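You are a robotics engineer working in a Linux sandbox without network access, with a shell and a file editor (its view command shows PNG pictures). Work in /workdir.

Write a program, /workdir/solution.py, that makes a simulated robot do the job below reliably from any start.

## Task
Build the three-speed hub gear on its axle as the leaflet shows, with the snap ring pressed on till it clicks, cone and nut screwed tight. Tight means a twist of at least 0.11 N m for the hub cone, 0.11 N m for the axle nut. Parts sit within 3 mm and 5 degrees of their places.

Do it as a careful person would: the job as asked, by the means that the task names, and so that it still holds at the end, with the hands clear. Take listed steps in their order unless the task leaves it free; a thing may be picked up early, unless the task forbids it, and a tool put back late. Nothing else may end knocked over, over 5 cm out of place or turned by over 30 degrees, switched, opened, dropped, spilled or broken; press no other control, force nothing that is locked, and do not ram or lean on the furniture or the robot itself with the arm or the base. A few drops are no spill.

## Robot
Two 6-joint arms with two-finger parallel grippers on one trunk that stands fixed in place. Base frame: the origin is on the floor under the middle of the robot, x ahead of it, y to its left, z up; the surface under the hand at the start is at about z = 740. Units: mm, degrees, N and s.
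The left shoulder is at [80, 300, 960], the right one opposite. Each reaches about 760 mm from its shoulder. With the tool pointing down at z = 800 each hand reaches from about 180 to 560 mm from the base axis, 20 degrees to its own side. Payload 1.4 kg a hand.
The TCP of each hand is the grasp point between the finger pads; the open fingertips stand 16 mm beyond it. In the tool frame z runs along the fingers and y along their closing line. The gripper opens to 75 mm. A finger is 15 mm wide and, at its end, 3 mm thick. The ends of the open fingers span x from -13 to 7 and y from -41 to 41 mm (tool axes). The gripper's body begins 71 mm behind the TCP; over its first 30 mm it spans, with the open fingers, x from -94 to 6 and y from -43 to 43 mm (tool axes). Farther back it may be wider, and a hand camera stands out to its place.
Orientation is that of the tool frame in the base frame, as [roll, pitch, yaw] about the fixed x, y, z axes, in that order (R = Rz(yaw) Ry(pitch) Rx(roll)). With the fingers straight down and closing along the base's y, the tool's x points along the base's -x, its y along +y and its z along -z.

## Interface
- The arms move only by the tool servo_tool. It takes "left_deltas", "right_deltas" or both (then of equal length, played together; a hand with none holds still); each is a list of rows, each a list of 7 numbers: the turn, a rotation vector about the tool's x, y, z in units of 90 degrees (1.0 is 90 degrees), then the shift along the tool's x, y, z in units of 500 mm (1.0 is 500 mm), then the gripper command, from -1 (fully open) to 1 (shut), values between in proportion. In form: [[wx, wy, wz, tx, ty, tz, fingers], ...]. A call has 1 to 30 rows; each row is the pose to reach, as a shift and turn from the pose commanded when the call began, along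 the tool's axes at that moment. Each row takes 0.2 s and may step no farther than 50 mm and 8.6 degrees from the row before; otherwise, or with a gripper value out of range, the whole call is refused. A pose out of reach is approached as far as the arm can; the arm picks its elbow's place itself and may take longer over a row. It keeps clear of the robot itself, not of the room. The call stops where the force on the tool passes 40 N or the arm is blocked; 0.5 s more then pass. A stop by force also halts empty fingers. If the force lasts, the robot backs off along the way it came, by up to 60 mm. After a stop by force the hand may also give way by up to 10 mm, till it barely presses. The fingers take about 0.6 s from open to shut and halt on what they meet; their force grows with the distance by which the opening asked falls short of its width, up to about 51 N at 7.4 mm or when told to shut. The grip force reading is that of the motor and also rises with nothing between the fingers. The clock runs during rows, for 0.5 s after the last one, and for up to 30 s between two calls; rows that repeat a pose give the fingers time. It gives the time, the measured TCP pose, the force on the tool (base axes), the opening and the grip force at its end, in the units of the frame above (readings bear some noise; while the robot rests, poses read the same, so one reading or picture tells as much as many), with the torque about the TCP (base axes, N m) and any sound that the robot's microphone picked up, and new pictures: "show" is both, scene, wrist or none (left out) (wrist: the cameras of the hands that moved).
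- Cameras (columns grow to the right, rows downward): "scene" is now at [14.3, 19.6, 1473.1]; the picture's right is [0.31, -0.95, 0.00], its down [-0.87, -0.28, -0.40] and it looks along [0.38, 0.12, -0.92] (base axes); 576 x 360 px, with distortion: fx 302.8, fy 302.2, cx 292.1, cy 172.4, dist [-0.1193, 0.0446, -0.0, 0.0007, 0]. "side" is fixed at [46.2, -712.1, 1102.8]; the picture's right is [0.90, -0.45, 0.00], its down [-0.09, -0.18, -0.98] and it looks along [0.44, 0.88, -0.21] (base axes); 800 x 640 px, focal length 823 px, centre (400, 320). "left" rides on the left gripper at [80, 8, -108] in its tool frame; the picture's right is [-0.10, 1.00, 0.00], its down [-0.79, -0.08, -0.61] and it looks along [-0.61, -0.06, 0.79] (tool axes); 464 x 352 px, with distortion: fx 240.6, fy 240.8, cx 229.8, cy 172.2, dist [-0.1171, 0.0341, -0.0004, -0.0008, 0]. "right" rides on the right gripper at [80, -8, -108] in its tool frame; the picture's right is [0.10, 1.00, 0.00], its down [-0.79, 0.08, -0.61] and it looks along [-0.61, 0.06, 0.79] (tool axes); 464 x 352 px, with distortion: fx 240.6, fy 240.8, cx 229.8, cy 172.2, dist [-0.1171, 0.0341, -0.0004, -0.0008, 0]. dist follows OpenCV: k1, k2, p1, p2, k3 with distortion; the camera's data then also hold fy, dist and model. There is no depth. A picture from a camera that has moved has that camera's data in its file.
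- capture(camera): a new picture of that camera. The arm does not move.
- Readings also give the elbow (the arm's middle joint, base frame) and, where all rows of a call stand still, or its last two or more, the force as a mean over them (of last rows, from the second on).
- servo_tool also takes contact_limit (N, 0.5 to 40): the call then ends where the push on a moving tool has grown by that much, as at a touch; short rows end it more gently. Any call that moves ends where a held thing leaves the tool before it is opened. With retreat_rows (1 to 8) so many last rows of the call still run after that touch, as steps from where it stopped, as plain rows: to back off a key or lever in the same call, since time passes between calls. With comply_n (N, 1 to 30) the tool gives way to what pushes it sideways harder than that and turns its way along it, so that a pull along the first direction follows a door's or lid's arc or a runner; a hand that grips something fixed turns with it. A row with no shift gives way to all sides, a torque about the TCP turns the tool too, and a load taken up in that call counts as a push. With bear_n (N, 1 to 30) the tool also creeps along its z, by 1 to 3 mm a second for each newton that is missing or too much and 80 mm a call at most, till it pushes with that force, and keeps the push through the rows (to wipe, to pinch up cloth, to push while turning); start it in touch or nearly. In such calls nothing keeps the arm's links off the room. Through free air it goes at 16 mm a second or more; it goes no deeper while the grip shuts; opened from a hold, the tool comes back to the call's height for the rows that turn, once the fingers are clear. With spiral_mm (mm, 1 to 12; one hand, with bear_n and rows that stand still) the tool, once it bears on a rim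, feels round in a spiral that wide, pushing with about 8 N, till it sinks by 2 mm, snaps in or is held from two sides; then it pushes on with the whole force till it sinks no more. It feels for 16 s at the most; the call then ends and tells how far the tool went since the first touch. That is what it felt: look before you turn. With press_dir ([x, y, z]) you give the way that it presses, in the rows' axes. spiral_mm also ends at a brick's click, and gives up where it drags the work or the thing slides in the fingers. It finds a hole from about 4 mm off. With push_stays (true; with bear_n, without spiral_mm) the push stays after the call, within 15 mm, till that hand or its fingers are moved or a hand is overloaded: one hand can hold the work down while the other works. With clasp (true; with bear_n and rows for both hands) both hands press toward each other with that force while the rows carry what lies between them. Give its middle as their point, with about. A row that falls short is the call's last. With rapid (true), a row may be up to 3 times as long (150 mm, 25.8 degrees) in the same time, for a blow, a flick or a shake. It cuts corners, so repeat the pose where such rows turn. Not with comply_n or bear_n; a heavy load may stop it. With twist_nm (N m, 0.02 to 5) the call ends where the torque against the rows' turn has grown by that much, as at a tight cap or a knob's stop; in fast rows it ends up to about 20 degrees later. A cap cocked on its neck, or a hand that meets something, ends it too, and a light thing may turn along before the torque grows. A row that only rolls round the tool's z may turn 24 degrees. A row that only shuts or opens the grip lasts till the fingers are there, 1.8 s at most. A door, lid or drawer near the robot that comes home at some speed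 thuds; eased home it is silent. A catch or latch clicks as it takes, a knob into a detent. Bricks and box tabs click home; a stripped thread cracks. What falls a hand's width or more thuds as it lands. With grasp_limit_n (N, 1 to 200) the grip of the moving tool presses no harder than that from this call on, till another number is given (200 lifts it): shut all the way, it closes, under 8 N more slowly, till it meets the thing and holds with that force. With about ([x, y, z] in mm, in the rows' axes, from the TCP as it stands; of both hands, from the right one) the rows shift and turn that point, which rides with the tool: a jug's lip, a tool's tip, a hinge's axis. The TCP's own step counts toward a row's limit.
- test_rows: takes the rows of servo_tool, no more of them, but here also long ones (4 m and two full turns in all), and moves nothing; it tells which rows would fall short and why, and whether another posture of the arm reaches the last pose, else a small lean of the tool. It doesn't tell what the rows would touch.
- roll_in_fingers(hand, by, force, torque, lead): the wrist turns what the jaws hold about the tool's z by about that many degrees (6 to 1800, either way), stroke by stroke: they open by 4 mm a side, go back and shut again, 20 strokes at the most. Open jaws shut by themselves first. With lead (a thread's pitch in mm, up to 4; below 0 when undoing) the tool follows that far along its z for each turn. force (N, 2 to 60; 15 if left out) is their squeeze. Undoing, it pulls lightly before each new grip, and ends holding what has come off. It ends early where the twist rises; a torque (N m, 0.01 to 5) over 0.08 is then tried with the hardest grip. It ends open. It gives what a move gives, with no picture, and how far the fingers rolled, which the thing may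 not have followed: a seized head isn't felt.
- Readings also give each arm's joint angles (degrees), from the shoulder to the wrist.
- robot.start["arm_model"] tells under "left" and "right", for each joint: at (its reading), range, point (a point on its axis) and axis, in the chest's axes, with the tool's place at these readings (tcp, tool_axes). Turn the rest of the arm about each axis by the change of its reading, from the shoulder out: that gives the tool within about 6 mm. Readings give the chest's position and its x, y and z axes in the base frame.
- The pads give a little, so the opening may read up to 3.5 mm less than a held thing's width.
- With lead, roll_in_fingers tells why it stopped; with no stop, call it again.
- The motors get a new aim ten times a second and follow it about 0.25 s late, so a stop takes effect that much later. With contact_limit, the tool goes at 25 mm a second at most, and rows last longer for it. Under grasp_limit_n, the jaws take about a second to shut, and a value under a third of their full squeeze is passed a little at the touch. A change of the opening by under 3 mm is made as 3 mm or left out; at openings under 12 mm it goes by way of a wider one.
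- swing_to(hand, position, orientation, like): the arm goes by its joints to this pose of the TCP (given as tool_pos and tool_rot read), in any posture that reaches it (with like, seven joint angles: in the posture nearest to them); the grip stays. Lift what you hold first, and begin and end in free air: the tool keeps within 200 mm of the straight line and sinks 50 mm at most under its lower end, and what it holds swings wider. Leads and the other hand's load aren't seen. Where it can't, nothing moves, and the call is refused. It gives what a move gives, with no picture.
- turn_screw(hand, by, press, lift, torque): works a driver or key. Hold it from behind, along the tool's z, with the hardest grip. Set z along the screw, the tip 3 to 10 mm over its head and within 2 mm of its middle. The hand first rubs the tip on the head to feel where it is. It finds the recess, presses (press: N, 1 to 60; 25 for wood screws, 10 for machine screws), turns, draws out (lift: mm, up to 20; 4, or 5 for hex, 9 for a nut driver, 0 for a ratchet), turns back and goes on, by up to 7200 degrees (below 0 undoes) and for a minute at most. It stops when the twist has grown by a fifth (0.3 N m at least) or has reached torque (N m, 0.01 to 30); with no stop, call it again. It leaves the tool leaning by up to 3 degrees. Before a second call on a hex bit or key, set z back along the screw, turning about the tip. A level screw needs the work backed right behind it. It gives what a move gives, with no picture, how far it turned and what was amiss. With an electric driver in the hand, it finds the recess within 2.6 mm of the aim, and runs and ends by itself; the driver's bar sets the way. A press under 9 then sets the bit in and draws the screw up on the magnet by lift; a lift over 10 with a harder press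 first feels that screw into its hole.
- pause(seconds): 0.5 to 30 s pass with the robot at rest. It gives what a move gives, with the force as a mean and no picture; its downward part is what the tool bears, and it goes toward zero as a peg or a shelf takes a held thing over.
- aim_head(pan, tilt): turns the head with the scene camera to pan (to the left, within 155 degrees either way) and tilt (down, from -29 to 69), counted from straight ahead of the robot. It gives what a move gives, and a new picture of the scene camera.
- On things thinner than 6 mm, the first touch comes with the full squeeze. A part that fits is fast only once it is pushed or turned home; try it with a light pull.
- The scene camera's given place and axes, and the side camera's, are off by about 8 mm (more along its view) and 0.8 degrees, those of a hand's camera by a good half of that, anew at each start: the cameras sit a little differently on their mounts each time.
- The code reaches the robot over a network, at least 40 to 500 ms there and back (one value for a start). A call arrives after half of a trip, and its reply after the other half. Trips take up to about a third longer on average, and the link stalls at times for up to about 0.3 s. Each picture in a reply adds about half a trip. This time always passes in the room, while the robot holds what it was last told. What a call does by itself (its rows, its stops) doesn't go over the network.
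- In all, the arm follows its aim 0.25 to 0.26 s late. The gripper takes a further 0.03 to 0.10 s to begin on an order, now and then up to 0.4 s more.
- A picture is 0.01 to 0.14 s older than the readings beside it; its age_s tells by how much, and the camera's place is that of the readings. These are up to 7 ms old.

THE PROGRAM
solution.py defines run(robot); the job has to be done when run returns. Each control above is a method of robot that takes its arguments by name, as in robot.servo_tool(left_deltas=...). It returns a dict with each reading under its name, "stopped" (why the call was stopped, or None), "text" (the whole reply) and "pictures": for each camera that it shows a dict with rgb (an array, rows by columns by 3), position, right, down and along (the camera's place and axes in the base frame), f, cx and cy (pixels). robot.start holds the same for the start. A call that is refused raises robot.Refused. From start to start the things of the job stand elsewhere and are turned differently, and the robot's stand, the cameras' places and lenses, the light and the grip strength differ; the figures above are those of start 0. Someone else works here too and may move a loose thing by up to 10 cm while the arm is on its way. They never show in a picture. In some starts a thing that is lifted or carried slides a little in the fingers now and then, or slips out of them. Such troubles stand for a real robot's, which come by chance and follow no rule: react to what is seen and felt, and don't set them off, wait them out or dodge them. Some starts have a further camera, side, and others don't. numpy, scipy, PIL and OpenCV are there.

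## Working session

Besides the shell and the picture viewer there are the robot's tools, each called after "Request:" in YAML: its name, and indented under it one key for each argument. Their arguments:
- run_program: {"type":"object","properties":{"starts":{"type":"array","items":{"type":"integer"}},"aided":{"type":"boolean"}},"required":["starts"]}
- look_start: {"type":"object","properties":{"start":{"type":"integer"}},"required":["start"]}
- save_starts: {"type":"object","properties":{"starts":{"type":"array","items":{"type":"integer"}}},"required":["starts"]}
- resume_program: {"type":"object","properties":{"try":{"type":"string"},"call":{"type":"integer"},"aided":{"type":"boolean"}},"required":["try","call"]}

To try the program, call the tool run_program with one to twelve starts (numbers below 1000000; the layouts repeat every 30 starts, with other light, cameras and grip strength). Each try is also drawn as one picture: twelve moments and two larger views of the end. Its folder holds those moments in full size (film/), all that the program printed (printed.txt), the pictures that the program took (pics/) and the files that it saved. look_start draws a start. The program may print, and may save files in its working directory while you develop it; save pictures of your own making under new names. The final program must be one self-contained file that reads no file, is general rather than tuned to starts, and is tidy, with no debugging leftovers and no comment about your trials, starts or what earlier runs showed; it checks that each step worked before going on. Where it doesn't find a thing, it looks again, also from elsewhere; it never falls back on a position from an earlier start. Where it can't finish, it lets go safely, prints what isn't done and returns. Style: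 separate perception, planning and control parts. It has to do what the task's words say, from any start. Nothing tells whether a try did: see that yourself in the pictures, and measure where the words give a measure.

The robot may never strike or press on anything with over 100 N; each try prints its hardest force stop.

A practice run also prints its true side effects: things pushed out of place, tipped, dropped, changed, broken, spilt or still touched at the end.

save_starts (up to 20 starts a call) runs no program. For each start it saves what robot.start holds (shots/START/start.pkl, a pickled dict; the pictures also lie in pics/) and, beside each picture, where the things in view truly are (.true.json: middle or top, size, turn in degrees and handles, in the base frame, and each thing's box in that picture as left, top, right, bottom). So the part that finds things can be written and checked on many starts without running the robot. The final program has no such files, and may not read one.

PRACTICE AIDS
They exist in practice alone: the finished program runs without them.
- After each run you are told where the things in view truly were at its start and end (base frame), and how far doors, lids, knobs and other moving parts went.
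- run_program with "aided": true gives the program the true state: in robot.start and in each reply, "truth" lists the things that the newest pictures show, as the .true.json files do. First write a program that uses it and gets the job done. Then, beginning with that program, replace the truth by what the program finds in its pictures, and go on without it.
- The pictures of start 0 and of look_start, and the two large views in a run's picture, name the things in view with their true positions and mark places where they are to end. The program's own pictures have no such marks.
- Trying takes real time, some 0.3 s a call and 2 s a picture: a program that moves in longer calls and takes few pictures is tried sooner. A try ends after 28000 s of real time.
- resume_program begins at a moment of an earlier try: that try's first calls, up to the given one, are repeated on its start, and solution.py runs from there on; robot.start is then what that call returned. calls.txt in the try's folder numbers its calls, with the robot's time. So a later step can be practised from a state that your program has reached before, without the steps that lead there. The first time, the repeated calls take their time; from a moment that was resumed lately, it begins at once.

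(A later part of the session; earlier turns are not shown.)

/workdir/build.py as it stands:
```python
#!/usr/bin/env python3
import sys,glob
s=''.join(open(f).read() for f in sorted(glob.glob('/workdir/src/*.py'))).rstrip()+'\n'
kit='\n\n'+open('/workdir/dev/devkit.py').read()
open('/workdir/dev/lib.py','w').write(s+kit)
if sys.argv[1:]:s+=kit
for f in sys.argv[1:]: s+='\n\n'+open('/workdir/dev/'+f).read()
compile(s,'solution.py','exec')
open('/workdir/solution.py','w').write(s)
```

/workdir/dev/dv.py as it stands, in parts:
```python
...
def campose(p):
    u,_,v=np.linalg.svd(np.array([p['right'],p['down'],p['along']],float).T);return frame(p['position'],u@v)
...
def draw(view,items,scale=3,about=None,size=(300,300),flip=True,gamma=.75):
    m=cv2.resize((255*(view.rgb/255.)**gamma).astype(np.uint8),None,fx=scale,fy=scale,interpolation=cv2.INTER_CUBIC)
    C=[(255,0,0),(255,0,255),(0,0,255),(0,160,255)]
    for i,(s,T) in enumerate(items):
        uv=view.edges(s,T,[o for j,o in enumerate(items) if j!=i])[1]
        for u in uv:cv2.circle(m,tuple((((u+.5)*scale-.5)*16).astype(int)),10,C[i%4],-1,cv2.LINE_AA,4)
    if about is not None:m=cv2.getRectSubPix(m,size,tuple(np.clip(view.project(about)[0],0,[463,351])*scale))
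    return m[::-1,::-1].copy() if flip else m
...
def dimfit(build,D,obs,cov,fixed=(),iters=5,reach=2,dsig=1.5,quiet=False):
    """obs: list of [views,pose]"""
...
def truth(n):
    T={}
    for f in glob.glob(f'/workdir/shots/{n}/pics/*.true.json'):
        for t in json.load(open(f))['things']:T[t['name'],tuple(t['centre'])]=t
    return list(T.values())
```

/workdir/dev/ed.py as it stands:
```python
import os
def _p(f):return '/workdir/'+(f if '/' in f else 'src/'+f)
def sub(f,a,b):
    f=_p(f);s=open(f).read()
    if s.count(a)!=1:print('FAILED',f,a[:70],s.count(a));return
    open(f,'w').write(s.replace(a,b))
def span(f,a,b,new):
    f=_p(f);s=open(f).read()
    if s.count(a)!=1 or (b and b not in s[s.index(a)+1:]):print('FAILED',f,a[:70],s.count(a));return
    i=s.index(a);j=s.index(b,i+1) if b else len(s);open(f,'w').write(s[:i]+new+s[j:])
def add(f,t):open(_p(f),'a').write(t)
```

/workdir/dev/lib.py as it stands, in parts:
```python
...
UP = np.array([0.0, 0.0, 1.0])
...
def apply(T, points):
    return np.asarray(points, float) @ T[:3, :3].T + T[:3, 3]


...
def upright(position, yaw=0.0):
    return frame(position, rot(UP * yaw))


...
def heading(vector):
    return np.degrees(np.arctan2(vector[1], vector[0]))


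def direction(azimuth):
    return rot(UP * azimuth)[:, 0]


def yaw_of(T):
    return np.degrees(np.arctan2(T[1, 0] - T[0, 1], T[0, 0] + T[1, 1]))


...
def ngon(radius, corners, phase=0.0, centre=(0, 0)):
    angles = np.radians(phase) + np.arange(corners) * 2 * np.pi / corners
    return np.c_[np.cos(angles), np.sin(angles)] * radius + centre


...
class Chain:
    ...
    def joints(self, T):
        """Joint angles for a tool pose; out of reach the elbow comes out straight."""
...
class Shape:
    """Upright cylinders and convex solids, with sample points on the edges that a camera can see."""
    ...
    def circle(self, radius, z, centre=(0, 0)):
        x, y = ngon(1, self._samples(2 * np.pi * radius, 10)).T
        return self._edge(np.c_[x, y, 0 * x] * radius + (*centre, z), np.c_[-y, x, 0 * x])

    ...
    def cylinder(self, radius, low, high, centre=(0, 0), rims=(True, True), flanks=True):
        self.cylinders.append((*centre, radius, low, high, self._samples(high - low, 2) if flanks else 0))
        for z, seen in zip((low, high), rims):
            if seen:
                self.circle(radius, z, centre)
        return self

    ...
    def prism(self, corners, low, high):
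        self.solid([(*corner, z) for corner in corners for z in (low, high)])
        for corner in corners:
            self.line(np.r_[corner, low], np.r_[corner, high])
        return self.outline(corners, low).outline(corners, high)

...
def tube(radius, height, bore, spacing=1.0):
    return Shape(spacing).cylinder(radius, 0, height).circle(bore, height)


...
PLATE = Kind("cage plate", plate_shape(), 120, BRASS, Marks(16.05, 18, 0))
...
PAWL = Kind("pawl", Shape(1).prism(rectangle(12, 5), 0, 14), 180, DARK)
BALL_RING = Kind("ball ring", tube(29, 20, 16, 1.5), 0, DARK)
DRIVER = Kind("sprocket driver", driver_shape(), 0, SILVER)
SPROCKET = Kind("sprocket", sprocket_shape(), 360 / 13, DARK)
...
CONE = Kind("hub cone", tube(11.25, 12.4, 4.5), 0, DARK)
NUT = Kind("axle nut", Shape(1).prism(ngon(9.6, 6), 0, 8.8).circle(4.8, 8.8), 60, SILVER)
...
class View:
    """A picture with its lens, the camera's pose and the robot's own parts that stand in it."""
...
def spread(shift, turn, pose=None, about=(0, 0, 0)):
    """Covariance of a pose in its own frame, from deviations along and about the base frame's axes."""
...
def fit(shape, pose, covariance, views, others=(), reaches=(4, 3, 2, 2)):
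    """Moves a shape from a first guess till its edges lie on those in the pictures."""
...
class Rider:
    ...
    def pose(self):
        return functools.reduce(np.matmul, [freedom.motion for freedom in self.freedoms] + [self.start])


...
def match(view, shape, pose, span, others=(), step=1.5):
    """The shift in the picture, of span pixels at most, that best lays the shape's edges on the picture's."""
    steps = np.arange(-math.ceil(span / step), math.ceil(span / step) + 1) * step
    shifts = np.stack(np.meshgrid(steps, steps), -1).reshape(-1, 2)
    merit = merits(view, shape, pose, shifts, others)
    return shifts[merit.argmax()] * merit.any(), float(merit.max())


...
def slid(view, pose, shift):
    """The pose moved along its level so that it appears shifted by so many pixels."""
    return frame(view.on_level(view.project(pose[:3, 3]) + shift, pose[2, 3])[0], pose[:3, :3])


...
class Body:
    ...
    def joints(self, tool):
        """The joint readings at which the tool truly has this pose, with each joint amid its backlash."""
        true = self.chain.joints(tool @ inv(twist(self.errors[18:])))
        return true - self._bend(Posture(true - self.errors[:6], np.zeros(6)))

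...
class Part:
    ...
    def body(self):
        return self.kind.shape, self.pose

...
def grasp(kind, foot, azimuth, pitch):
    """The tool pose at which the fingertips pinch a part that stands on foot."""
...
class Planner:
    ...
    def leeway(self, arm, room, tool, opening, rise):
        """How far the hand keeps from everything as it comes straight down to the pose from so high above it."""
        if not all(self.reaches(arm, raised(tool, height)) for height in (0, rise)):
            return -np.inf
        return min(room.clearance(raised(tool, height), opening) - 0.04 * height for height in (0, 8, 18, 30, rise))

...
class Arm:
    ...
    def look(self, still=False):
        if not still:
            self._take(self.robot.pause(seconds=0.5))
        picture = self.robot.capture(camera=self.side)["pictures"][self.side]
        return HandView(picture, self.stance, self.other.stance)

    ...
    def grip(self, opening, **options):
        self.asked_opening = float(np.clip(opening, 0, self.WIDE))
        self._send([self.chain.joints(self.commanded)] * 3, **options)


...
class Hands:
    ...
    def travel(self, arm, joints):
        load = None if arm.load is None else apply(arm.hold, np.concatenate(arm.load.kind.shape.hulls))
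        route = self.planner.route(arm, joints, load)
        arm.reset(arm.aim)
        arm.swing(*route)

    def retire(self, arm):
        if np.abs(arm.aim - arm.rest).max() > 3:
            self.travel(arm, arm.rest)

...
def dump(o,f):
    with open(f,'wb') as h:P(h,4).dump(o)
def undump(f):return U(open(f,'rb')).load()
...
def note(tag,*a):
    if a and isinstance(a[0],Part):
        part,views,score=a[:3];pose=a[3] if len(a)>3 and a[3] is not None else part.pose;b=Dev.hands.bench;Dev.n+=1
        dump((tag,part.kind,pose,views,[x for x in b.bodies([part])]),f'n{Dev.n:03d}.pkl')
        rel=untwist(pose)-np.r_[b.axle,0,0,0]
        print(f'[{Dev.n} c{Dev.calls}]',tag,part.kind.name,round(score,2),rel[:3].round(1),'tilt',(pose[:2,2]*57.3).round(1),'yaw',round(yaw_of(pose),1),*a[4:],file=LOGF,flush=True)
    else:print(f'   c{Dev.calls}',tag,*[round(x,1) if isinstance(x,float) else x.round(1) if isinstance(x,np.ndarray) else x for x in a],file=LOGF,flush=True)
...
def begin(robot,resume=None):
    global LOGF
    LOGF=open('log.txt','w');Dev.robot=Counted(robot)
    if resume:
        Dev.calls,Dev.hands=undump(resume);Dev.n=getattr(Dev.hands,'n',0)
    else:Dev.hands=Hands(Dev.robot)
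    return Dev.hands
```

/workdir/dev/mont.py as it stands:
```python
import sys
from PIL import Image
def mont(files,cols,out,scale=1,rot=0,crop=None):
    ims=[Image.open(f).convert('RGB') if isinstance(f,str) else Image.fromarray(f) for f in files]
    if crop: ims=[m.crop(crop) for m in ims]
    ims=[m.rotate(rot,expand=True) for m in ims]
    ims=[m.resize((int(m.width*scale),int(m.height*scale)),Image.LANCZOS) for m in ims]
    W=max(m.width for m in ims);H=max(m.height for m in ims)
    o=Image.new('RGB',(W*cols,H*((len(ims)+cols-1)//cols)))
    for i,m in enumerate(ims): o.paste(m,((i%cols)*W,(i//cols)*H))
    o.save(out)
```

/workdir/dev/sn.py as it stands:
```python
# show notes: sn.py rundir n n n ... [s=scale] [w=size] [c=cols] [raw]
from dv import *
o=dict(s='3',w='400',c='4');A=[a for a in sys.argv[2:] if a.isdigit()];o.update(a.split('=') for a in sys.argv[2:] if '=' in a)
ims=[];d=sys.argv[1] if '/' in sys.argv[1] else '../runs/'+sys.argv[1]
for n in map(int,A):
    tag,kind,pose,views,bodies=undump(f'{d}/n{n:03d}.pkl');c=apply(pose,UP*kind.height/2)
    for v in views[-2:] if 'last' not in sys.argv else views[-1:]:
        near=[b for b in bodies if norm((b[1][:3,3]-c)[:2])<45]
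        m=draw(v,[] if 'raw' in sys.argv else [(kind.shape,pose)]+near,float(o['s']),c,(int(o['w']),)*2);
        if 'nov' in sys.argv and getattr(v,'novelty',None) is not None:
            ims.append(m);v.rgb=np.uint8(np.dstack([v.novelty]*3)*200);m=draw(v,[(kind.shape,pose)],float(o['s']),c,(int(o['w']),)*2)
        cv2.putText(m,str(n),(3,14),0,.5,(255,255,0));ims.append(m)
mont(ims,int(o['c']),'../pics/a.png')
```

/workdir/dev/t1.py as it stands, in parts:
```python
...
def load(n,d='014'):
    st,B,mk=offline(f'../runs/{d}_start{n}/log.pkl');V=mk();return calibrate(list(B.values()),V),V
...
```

```bash
cd /workdir; cut -c1-190 runs/032_start0/log.txt; tail -5 runs/032_start0/printed.txt
```

```text
   c617 way clutch spring right 28.0 2.7 0.7
[77 c628] locate clutch spring 0.79 [ 156.8 -282.3   -0.4] tilt [0.1 0.1] yaw -0.0
[78 c632] locate clutch spring 0.81 [ 157.5 -282.3   -1.6] tilt [0.2 0.2] yaw -0.0
   c634 closed in [-0.6 -1.3  1.4]
   c635 gripped 13.1 14
[79 c647] gauge clutch spring 0.63 [ -0.4   3.3 156.2] tilt [0.6 1.7] yaw 31.8 | [0.66 0.63] 0.91 [ 7.7 -0.1 28.6]
   c647 hold [ 7.7 -0.1 28.6] [ 8.2  0.  24.4]
checkpoint over11 call 647 t 22
   c648 lined [0.9 0.1 0.8]
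   c649 ENTER clutch spring 146.7 [2.1 0.1 0.1] [0.8, 0.4, 5.8]
[80 c653] gauge clutch spring 0.65 [ -0.4   0.1 151.2] tilt [1.8 1.2] yaw 31.7 | [0.67 0.65] 0.89 [ 8.2 -0.1 28.4]
   c654 lined [2.4 0.3 1.3]
   c655 lined [-0.2 -0.4 -2.8]
   c656 lined [0.4 0.9 1.5]
   c657 lined [-0.1 -0.2  0.9]
   c658 ENTER clutch spring 146.7 [-1.  -0.4 -5. ] [0.9, 1.4, 1.2]
[81 c661] gauge clutch spring 0.71 [ -0.5  -0.5 141.2] tilt [1.1 1.1] yaw 31.7 | [0.68 0.71] 0.87 [ 8.6 -0.1 27.9]
   c668 SEAT clutch spring [0.1 0.6 0.4] [0.3, -0.5, 8.3]
[82 c674] gauge clutch spring 0.64 [ 0.2 -0.  92.3] tilt [-0.2 -0.1] yaw 31.7 | [0.69 0.64] 0.85 
checkpoint built11 call 675 t 44
   c675 detour pawl left -20.0 39.4 [426.3 192.6 765.7] 28
[83 c687] locate pawl 0.29 [-204.9 -128.4   -0.9] tilt [0. 0.] yaw 68.5
    self.close_in(part, way)
    ~~~~~~~~~~~~~^^^^^^^^^^^
  File "solution.py", line 1905, in close_in
    raise Setback(f"the {part.kind.name} is not where it was")
<run_path>.Setback: the pawl is not where it was
```

```bash
cd /workdir/dev; rm -f ../pics/a.png; python3 sn.py 032_start0 83 s=8 w=450 c=2; cp ../pics/a.png ../pics/b.png; python3 sn.py 032_start0 83 s=8 w=450 c=2 raw; python3 -c "
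from dv import *
a,b=cv2.imread('../pics/a.png'),cv2.imread('../pics/b.png');cv2.imwrite('../pics/a.png',np.hstack([b,a]))
print([t for t in truth(0) if t['name']=='pawl'][:2])"
```

```text
[{'name': 'pawl', 'centre': [251.0, -50.0, 747.0], 'size': [12.0, 5.0, 14.0], 'yaw': -121.0, 'tilt': 0, 'foot_top_z': [740.0, 754.0]}, {'name': 'pawl', 'centre': [488.0, 14.0, 742.0], 'size': [12.0, 5.0, 14.0], 'yaw': 155.0, 'tilt': 90, 'foot_top_z': [740.0, 745.0], 'box': [28, 166, 37, 176]}]
```

View /workdir/pics/a.png

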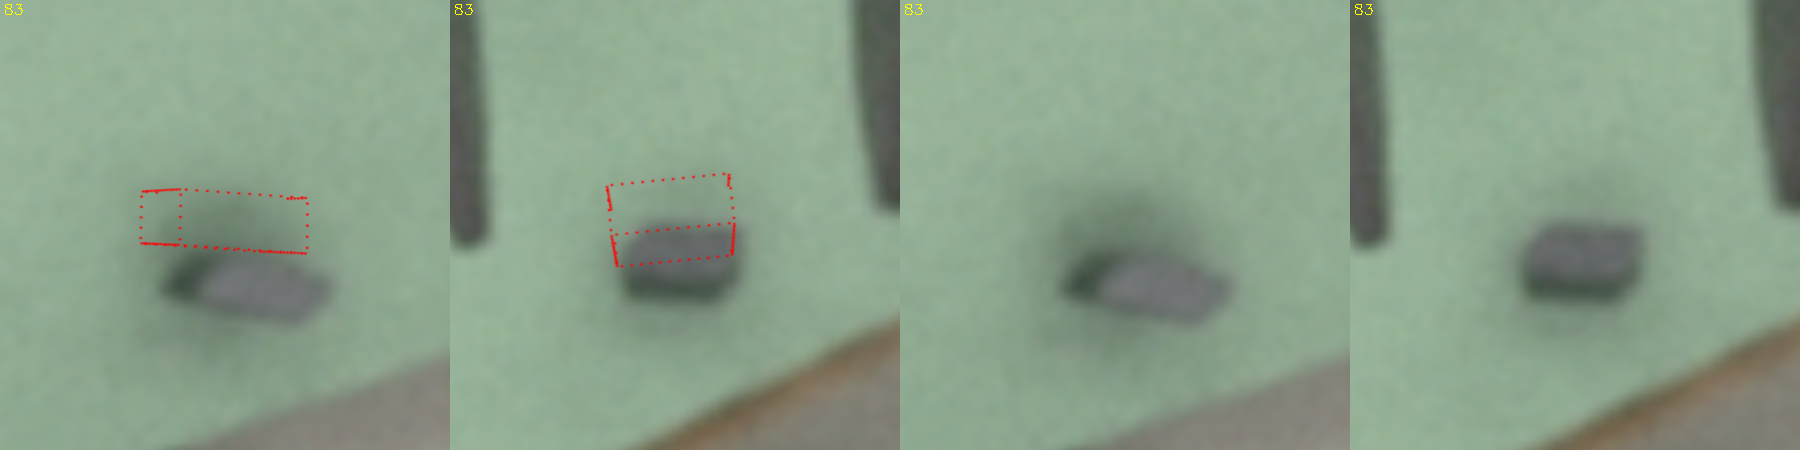

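```bash
cd /workdir/dev; ls ../runs/005_start4/ | head -40; head -30 dims.py
```

```text
calls.txt
film
film.png
pics
printed.txt
solution.py
v_ballring_42.pkl
v_cage_-8.pkl
v_cage_42.pkl
v_clutch_-8.pkl
v_clutch_42.pkl
v_cone_-8.pkl
v_cone_42.pkl
v_driver_20.pkl
v_gear_-8.pkl
v_gear_42.pkl
v_nut_42.pkl
v_pawl_-8.pkl
v_pawl_42.pkl
v_pin_-8.pkl
v_pin_42.pkl
v_pinion_-8.pkl
v_pinion_42.pkl
v_plate_-8.pkl
v_plate_42.pkl
v_race_-8.pkl
v_race_42.pkl
v_slots_-8.pkl
v_slots_42.pkl
v_snap_-8.pkl
v_snap_42.pkl
v_sprocket_-8.pkl
v_sprocket_42.pkl
from dv import *
def cage(g):
    s=Shape().cylinder(g.R,0,g.f).cylinder(g.r,g.f,g.H).circle(g.b,g.H)
    for c in ngon(g.p,3):s.circle(g.h,g.H,c)
    return s
def plate(g):
    s=Shape().cylinder(g.R,0,g.H).circle(g.b,g.H)
    for c in ngon(g.p,3):s.circle(g.h,g.H,c)
    return s
def tube(g): return Shape(1).cylinder(g.R,0,g.H).circle(g.b,g.H)
def clutch(g):
    s=Shape(1).cylinder(g.r,0,g.H).circle(g.b,g.H)
    for yaw in(0,90):s.prism(rectangle(2*g.R,g.w,yaw=yaw),0,g.d)
    return s
def gear(g):
    s=Shape().cylinder(g.R,0,g.f).cylinder(g.r,g.f,g.H).circle(g.b,g.H)
    for c in ngon(g.p,2):s.outline(rectangle(g.w,g.l,c),g.H)
    return s
def driver(g): return Shape().cylinder(g.a,0,g.f0).cylinder(g.R,g.f0,g.f1).cylinder(g.r,g.f1,g.H).circle(g.c,g.H)
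def nut(g): return Shape(1).prism(ngon(g.R,6),0,g.H).circle(g.b,g.H)
def pawl(g): return Shape(1).prism(rectangle(g.w,g.l),0,g.H)
def pin(g): return Shape(1).cylinder(g.R,0,g.f,rims=(0,0)).circle(g.r,g.H)
def teeth(g):
    P=[]
    for k in range(14):
        P+=[rot(UP*(360/14*k+g.ph))[:2,:2]@p for p in((g.r,-g.w0),(g.R,-g.w1),(g.R,g.w1),(g.r,g.w0))]
    return np.array(P)
def sprocket(g):
    s=Shape(1.2).cylinder(g.r-.5,0,g.H,rims=(0,0),flanks=False).outline(teeth(g),g.H).circle(g.b,g.H)
    return s
```

```bash
cd /workdir/dev; sed -n 30,56p dims.py
```

```text
    return s
K=dict(cage=(cage,dict(R=28,f=4,r=24,H=18,b=9.3,p=15.7,h=2.9),0,120,('R','H')),
 plate=(plate,dict(R=22,H=5,b=5.4,p=15.7,h=2.9),20,120,('R','H')),
 pinion=(tube,dict(R=7.3,H=10,b=2.8),0,0,('H',)),
 clutch=(clutch,dict(r=8,H=19,b=5.3,R=12,w=5,d=4),0,90,('H',)),
 gear=(gear,dict(R=28,f=36,r=24,H=40,b=11,p=17,w=6,l=13),0,180,('R','H')),
 ballring=(tube,dict(R=29,H=20,b=16),0,0,('R','H')),
 driver=(driver,dict(a=15,f0=10,R=21.5,f1=13,r=17,H=28,c=13),0,0,('R','H')),
 cone=(tube,dict(R=11,H=13,b=4.7),0,0,()),
 nut=(nut,dict(R=9.5,H=9,b=4.7),0,60,()),
 race=(tube,dict(R=12,H=4,b=5.4),20,0,('H',)),
 snap=(tube,dict(R=22,H=4,b=17.5),20,0,('H',)),
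 sprocket=(sprocket,dict(R=28.6,r=23,w0=3,w1=1.6,H=5,b=17.5,ph=0),20,360/14,('R','H','ph')))
if __name__=='__main__':
  ims=[]
  for k,(b,D,z,per,fixed) in K.items():
    obs=[];sh=b(type('d',(),D))
    for f in sorted(glob.glob(f'../runs/005_start4/v_{k}_*.pkl')):
        P,pic,j=pickle.load(open(f,'rb'));v=View(pic,campose(pic));best=None
        for yaw in (np.arange(0,per,min(10,per/4)) if per else [0]):
            T=upright((P[0],P[1],740+z),yaw);s,m=match(v,sh,T,36);T=slid(v,T,s)
            if best is None or m>best[0]:best=(m,T)
        F=fit(sh,best[1],spread(8,(3,3,10)),[v],(),(6,5,4,3,3,2))
        obs.append([[v],F.pose])
    print(k,end=' ');D,obs,sh=dimfit(b,D,obs,spread((8,8,.3 if len(fixed)<2 else 8),(2,2,5)),fixed,8,2.5)
    for o in obs:ims.append(draw(o[0][0],[(sh,o[1])],3,apply(o[1],[0,0,D['H']/2]),(280,280)))
  mont(ims,6,'../pics/a.png')
```

```bash
cd /workdir/dev; cat > t4.py <<'E'
from dv import *
ims=[]
for f in ('pawl_-8','pawl_42','slots_-8','slots_42','driver_20','ballring_42'):
    P,pic,j=pickle.load(open(f'../runs/005_start4/v_{f}.pkl','rb'));v=View(pic,campose(pic))
    ims.append(draw(v,[],10 if 'pawl' in f else 5,np.r_[P[:2],750 if 'slots' not in f else 775],(560,560),gamma=.6))
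mont(ims,3,'../pics/a.png')
E
rm -f ../pics/a.png; python3 t4.py
```

```text
(no output)
```

View /workdir/pics/a.png

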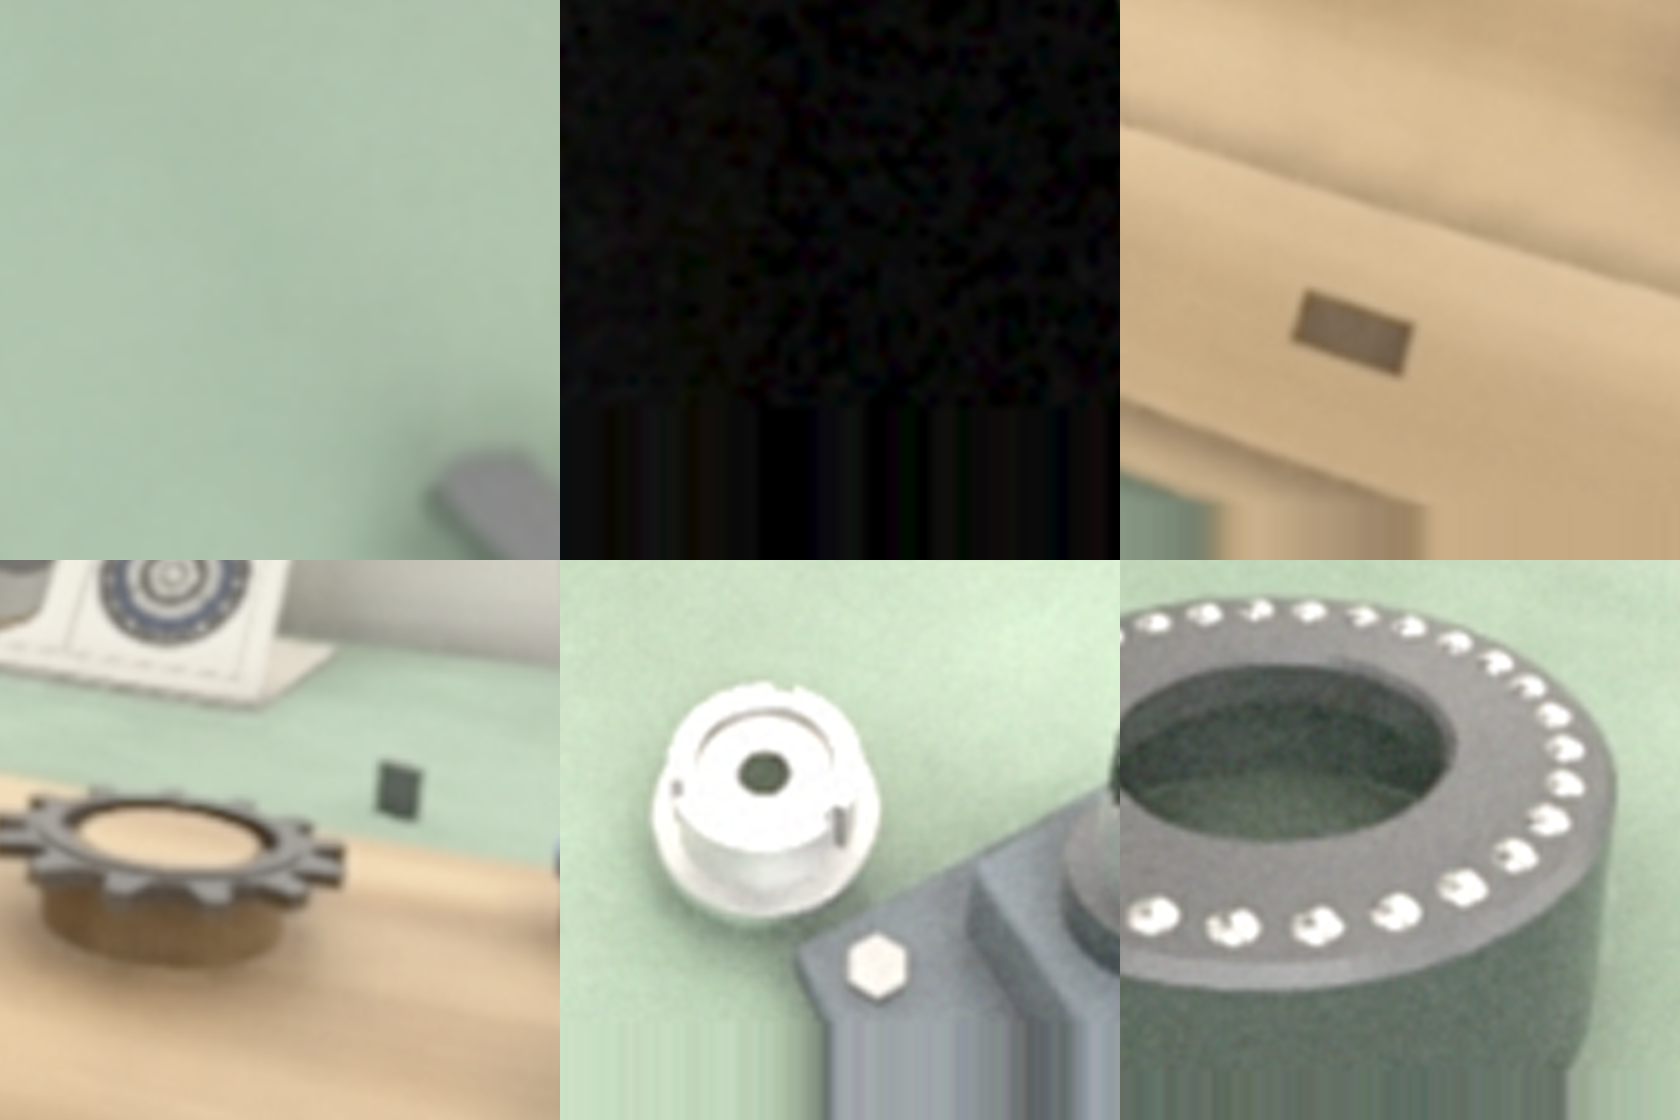

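```bash
cd /workdir; cat > dev/x1.py <<'E'
def run(robot):
    h=begin(robot,'/workdir/runs/032_start0/cp_built11.pkl');b=h.bench;out=[]
    room=h.planner.room()
    for part in b.loose+b.on_tray:
        if part.kind not in(PAWL,DRIVER,BALL_RING,SPROCKET,CONE,NUT):continue
        V=[];top=part.pose[:3,3]+UP*(part.kind.height*(not part.lying)+8)
        for arm in h.arms:
            ok=[]
            for pitch,askew in ((-25,0),(-20,50),(-20,-50),(0,-45),(0,45),(5,0),(22,-40),(22,40),(42,0),(42,40),(42,-40)):
                az=heading(top-arm.chain.base)+askew;T=grasp(PLATE,top+direction(az)*15,az,pitch)
                if h.planner.leeway(arm,room,T,75,30)>6:ok.append(T)
            if part.kind not in(PAWL,DRIVER):ok=ok[::3]
            if ok:h.retire(arm.other);arm.grip(75)
            for T in ok:
                h.travel(arm,arm.body.joints(T));V.append(arm.look())
        out.append((part,V));note(part.kind.name,part.lying,len(V))
    dump(out,'close.pkl')
E
./build.py x1.py
```

```text
(no output)
```

Request:
resume_program:
  try: "032_start0"
  call: 675

```text
start 0: the program ran to its end; ended at 1265 s after 107 calls; force stops 0; side effects: none; picture: runs/033_start0/film.png
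truly, at the start (base frame, mm): planet cage middle [369.0, 134.0, 749.0], turned -79.0 degrees; pinion pin middle [384.0, -37.0, 764.0], turned -88.0 degrees; planet pinion middle [455.0, 141.0, 745.0], turned 22.0 degrees; pinion pin middle [385.0, -77.0, 764.0], turned -88.0 degrees; planet pinion middle [498.0, 298.0, 745.0], turned 144.0 degrees; pinion pin middle [387.0, -117.0, 764.0], turned -88.0 degrees; planet pinion middle [307.0, 232.0, 745.0], turned 96.0 degrees; cage plate middle [441.0, -50.0, 762.0], turned -48.0 degrees; sliding clutch middle [444.0, 341.0, 749.0], turned 67.0 degrees; gear ring middle [308.0, 426.0, 760.0], turned -89.0 degrees; clutch spring middle [626.0, -198.0, 749.0], turned -124.0 degrees; pawl middle [251.0, -50.0, 747.0], turned -121.0 degrees; pawl middle [488.0, 14.0, 742.0], turned 155.0 degrees; ball ring middle [590.0, 136.0, 750.0], turned -142.0 degrees; sprocket driver middle [613.0, 18.0, 754.0], turned 65.0 degrees; sprocket middle [464.0, -134.0, 762.0], turned -78.0 degrees
truly, at the end (base frame, mm): planet cage middle [458.0, 80.0, 791.0], turned 164.0 degrees; sliding clutch middle [458.0, 80.0, 824.0], turned 38.0 degrees; gear ring middle [459.0, 79.0, 808.0], turned -171.0 degrees; clutch spring middle [458.0, 80.0, 843.0], turned -93.0 degrees; pawl middle [251.0, -50.0, 747.0], turned -121.0 degrees; pawl middle [488.0, 14.0, 742.0], turned 155.0 degrees; ball ring middle [590.0, 136.0, 750.0], turned -142.0 degrees; sprocket driver middle [613.0, 18.0, 754.0], turned 65.0 degrees; sprocket middle [464.0, -134.0, 762.0], turned -78.0 degrees; hub ball race middle [435.0, -215.0, 762.0], turned -88.0 degrees; snap ring middle [498.0, -216.0, 762.0], turned -88.0 degrees; hub cone middle [511.0,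 229.0, 747.0], turned -62.0 degrees; axle nut middle [367.0, 323.0, 744.0], turned 162.0 degrees; hub parts board middle [449.0, -130.0, 752.0], turned -88.0 degrees; dust cap middle [363.0, -355.0, 757.0], turned -90.0 degrees; rubber tread middle [473.0, -396.0, 774.0], turned -96.0 degrees
```

```bash
cd /workdir/dev; cat ../runs/033_start0/log.txt; cat > t4.py <<'E'
from dv import *
ims=[]
for part,V in undump('../runs/033_start0/close.pkl'):
    if part.kind is PAWL:
        for v in V:ims.append(draw(v,[],6,apply(part.pose,UP*7),(240,240),gamma=.7))
mont(ims,7,'../pics/a.png')
E
rm -f ../pics/a.png; python3 t4.py
```

```text
   c694 axle nut False 4
   c708 hub cone False 3
   c715 sprocket driver False 1
   c722 ball ring False 1
   c722 pawl True 0
   c759 pawl False 8
   c782 sprocket False 4
```

```bash
cd /workdir/dev; cat > t4.py <<'E'
from dv import *
ims=[]
for part,V in undump('../runs/033_start0/close.pkl'):
    for v in V:
        if part.kind is PAWL:ims.append(draw(v,[],7,apply(part.pose,UP*7),(300,300),gamma=.7))
        elif part.kind in(DRIVER,BALL_RING) or v is V[0] or v is V[-1]:ims.append(draw(v,[],2.5 if part.kind.radius>25 else 3.5 if part.kind.radius>15 else 6,apply(part.pose,UP*part.kind.height/2),(300,300),gamma=1))
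mont(ims,6,'../pics/a.png')
E
rm -f ../pics/a.png; python3 t4.py
```

```text
(no output)
```

View /workdir/pics/a.png

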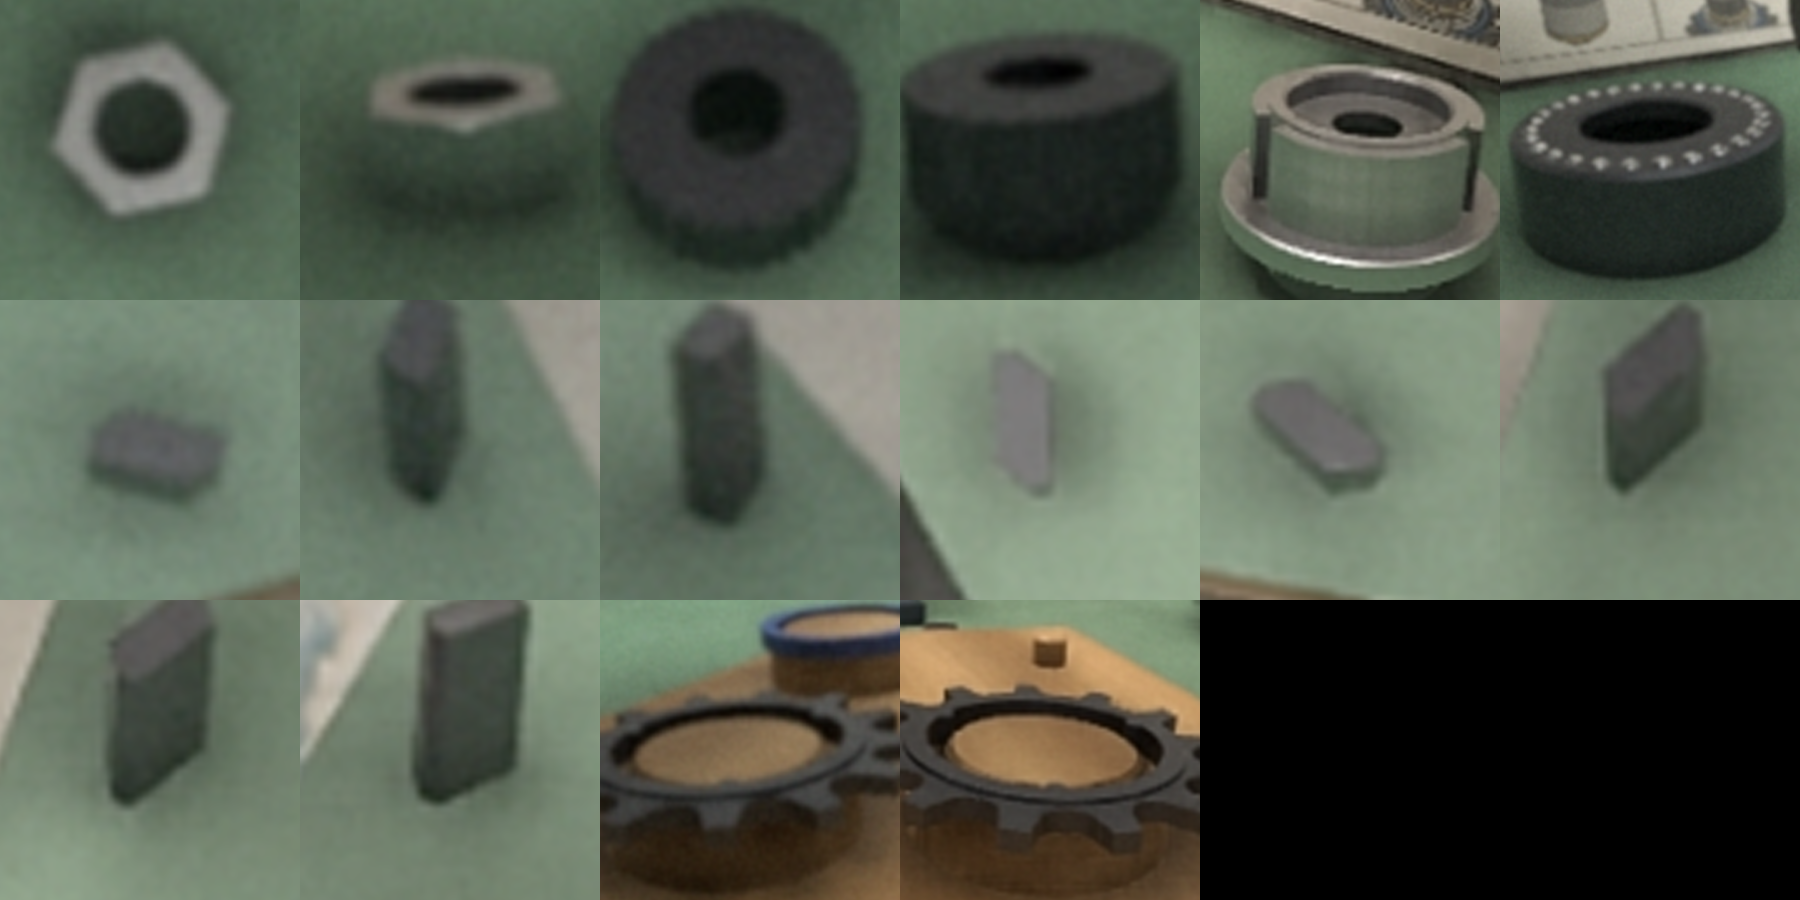

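```bash
cd /workdir/dev; cat > t4.py <<'E'
from dv import *
ims=[]
def pawl(g):
    half=np.array([(g.l,-g.w),(g.l,g.w-g.c),(g.l-g.a,g.w)])
    return Shape(1).prism(np.r_[half,-half],0,g.H)
def driver(g): return Shape().cylinder(g.a,0,g.f0).cylinder(g.R,g.f0,g.f1).cylinder(g.r,g.f1,g.H).circle(g.c,g.H).circle(g.b,g.d)
def driver(g):
    s=Shape().cylinder(g.a,0,g.f0).cylinder(g.R,g.f0,g.f1).cylinder(g.r,g.f1,g.H).circle(g.c,g.H);return s
K={PAWL:(pawl,dict(l=6,w=2.5,c=2.5,a=3,H=14),('H',)),DRIVER:(driver,dict(a=14.3,f0=10,R=21.5,f1=14,r=17.6,H=28,c=12.7),('H',)),
   CONE:(lambda g:tube(g.R,g.H,g.b),dict(R=11.25,H=12.4,b=4.5),()),BALL_RING:(lambda g:tube(g.R,g.H,g.b),dict(R=29,H=20,b=16),('R',)),
   NUT:(lambda g:Shape(1).prism(ngon(g.R,6),0,g.H).circle(g.b,g.H),dict(R=9.6,H=8.8,b=4.8),('H',))}
for part,V in undump('../runs/033_start0/close.pkl'):
    if part.kind not in K or not V:continue
    b,D,fixed=K[part.kind];sh=b(type('d',(),D));obs=[];c=part.pose
    for v in V:
        best=max(((match(v,sh,T,16),T) for T in [c@upright((0,0,0),y) for y in (np.arange(-40,41,8) if part.kind.period else [0])]),key=lambda x:x[0][1])
        T=slid(v,best[1],best[0][0]);obs.append([[v],fit(sh,T,spread((3,3,1),(.5,.5,5)),[v]).pose])
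    print(part.kind.name,end=' ');D,obs,sh=dimfit(b,D,obs,spread((3,3,1),(.5,.5,5)),fixed,8,2.5)
    print([round(yaw_of(o[1])) for o in obs],np.array([o[1][:3,3] for o in obs]).std(0))
    for o in obs:ims.append(draw(o[0][0],[(sh,o[1])],7 if part.kind is PAWL else 2.5 if part.kind.radius>25 else 3.2 if part.kind.radius>15 else 6,apply(o[1],[0,0,D['H']/2]),(300,300),gamma=.7))
mont(ims,6,'../pics/a.png')
print({(t['name'],tuple(t['size'])) for n in range(6) for t in truth(n)})
E
rm -f ../pics/a.png; python3 t4.py
```

```text
axle nut rms 0.27 score 0.72 dict(R=9.62,H=8.80,b=4.95)
[41, 40, 40, 44] [0.86 0.99 0.76]
hub cone rms 0.31 score 0.79 dict(R=11.86,H=11.09,b=4.48)
[0, 0, 0] [2.88 2.52 0.5 ]
sprocket driver rms 0.32 score 0.78 dict(a=14.70,f0=9.71,R=22.80,f1=13.52,r=18.13,H=28.00,c=13.02)
[0] [0. 0. 0.]
ball ring rms 0.43 score 0.58 dict(R=29.00,H=19.66,b=14.58)
[0] [0. 0. 0.]
pawl rms 0.38 score 0.53 dict(l=6.02,w=2.56,c=1.53,a=3.28,H=14.00)
[67, 68, 103, 90, 81, 65, 62, 61] [3.38 4.44 1.18]
{('cage plate', (44.0, 44.0, 5.0)), ('ball ring', (58.0, 58.0, 20.0)), ('sliding clutch', (24.0, 24.0, 19.0)), ('clutch spring', (14.0, 14.0, 18.0)), ('pawl', (12.0, 5.0, 14.0)), ('pinion pin', (5.0, 5.0, 28.0)), ('planet pinion', (15.0, 15.0, 10.0)), ('sprocket', (57.0, 58.0, 5.0)), ('planet cage', (56.0, 56.0, 18.0)), ('sprocket driver', (43.0, 43.0, 28.0)), ('gear ring', (56.0, 56.0, 40.0))}
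```

View /workdir/pics/a.png

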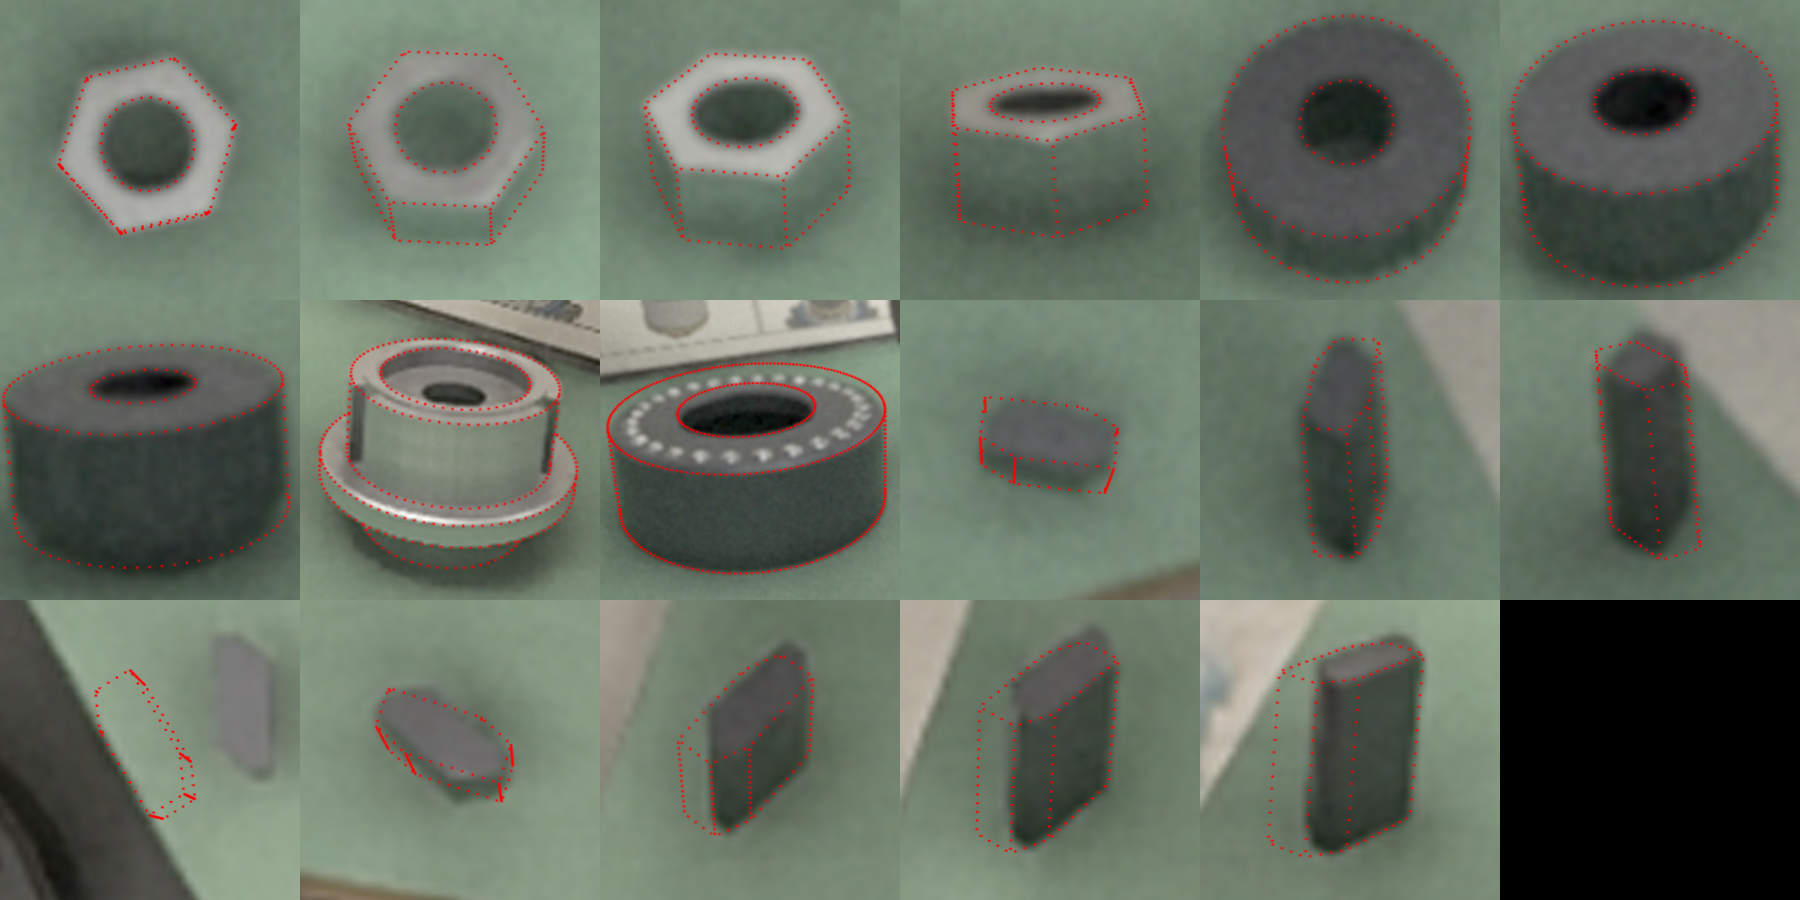

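```bash
cd /workdir/dev; python3 - <<'E'
from ed import *
sub('dev/t4.py',"(g.l,-g.w),(g.l,g.w-g.c),(g.l-g.a,g.w)","(g.l-g.a,-g.w),(g.l,g.c-g.w),(g.l,g.w)")
sub('dev/t4.py',"CONE:(lambda g:tube(g.R,g.H,g.b),dict(R=11.25,H=12.4,b=4.5),())","CONE:(lambda g:Shape(1).cylinder(g.r,0,g.f,rims=(1,0)).cylinder(g.R,g.f,g.H).circle(g.b,g.H),dict(R=11.5,H=13,b=4.5,r=9,f=3),())")
sub('dev/t4.py',"c=12.7),('H',))","c=12.7),('R','H'))")
sub('dev/t4.py',"match(v,sh,T,16),T)","match(v,sh,T,14,step=1),T)")
sub('dev/t4.py',"print({(t","#")
sub('dev/t4.py',"obs,spread((3,3,1),(.5,.5,5)),fixed","obs,spread((3,3,3 if part.kind in(DRIVER,BALL_RING) else .5),(.5,.5,5)),fixed")
E
rm -f ../pics/a.png; python3 t4.py
```

```text
axle nut rms 0.27 score 0.72 dict(R=9.65,H=8.80,b=4.96)
[41, 40, 40, 43] [0.78 0.73 0.7 ]
hub cone rms 0.27 score 0.81 dict(R=11.72,H=12.90,b=4.41,r=9.57,f=2.58)
[0, 0, 0] [2.84 3.67 1.33]
sprocket driver rms 0.35 score 0.76 dict(a=13.06,f0=9.45,R=21.50,f1=14.01,r=17.50,H=28.00,c=12.78)
[0] [0. 0. 0.]
ball ring rms 0.4 score 0.67 dict(R=29.00,H=20.49,b=14.88)
[0] [0. 0. 0.]
pawl rms 0.3 score 0.68 dict(l=6.04,w=2.50,c=2.05,a=2.63,H=14.00)
[60, 56, 49, 88, 60, 60, 58, 57] [3.52 5.87 1.25]
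```

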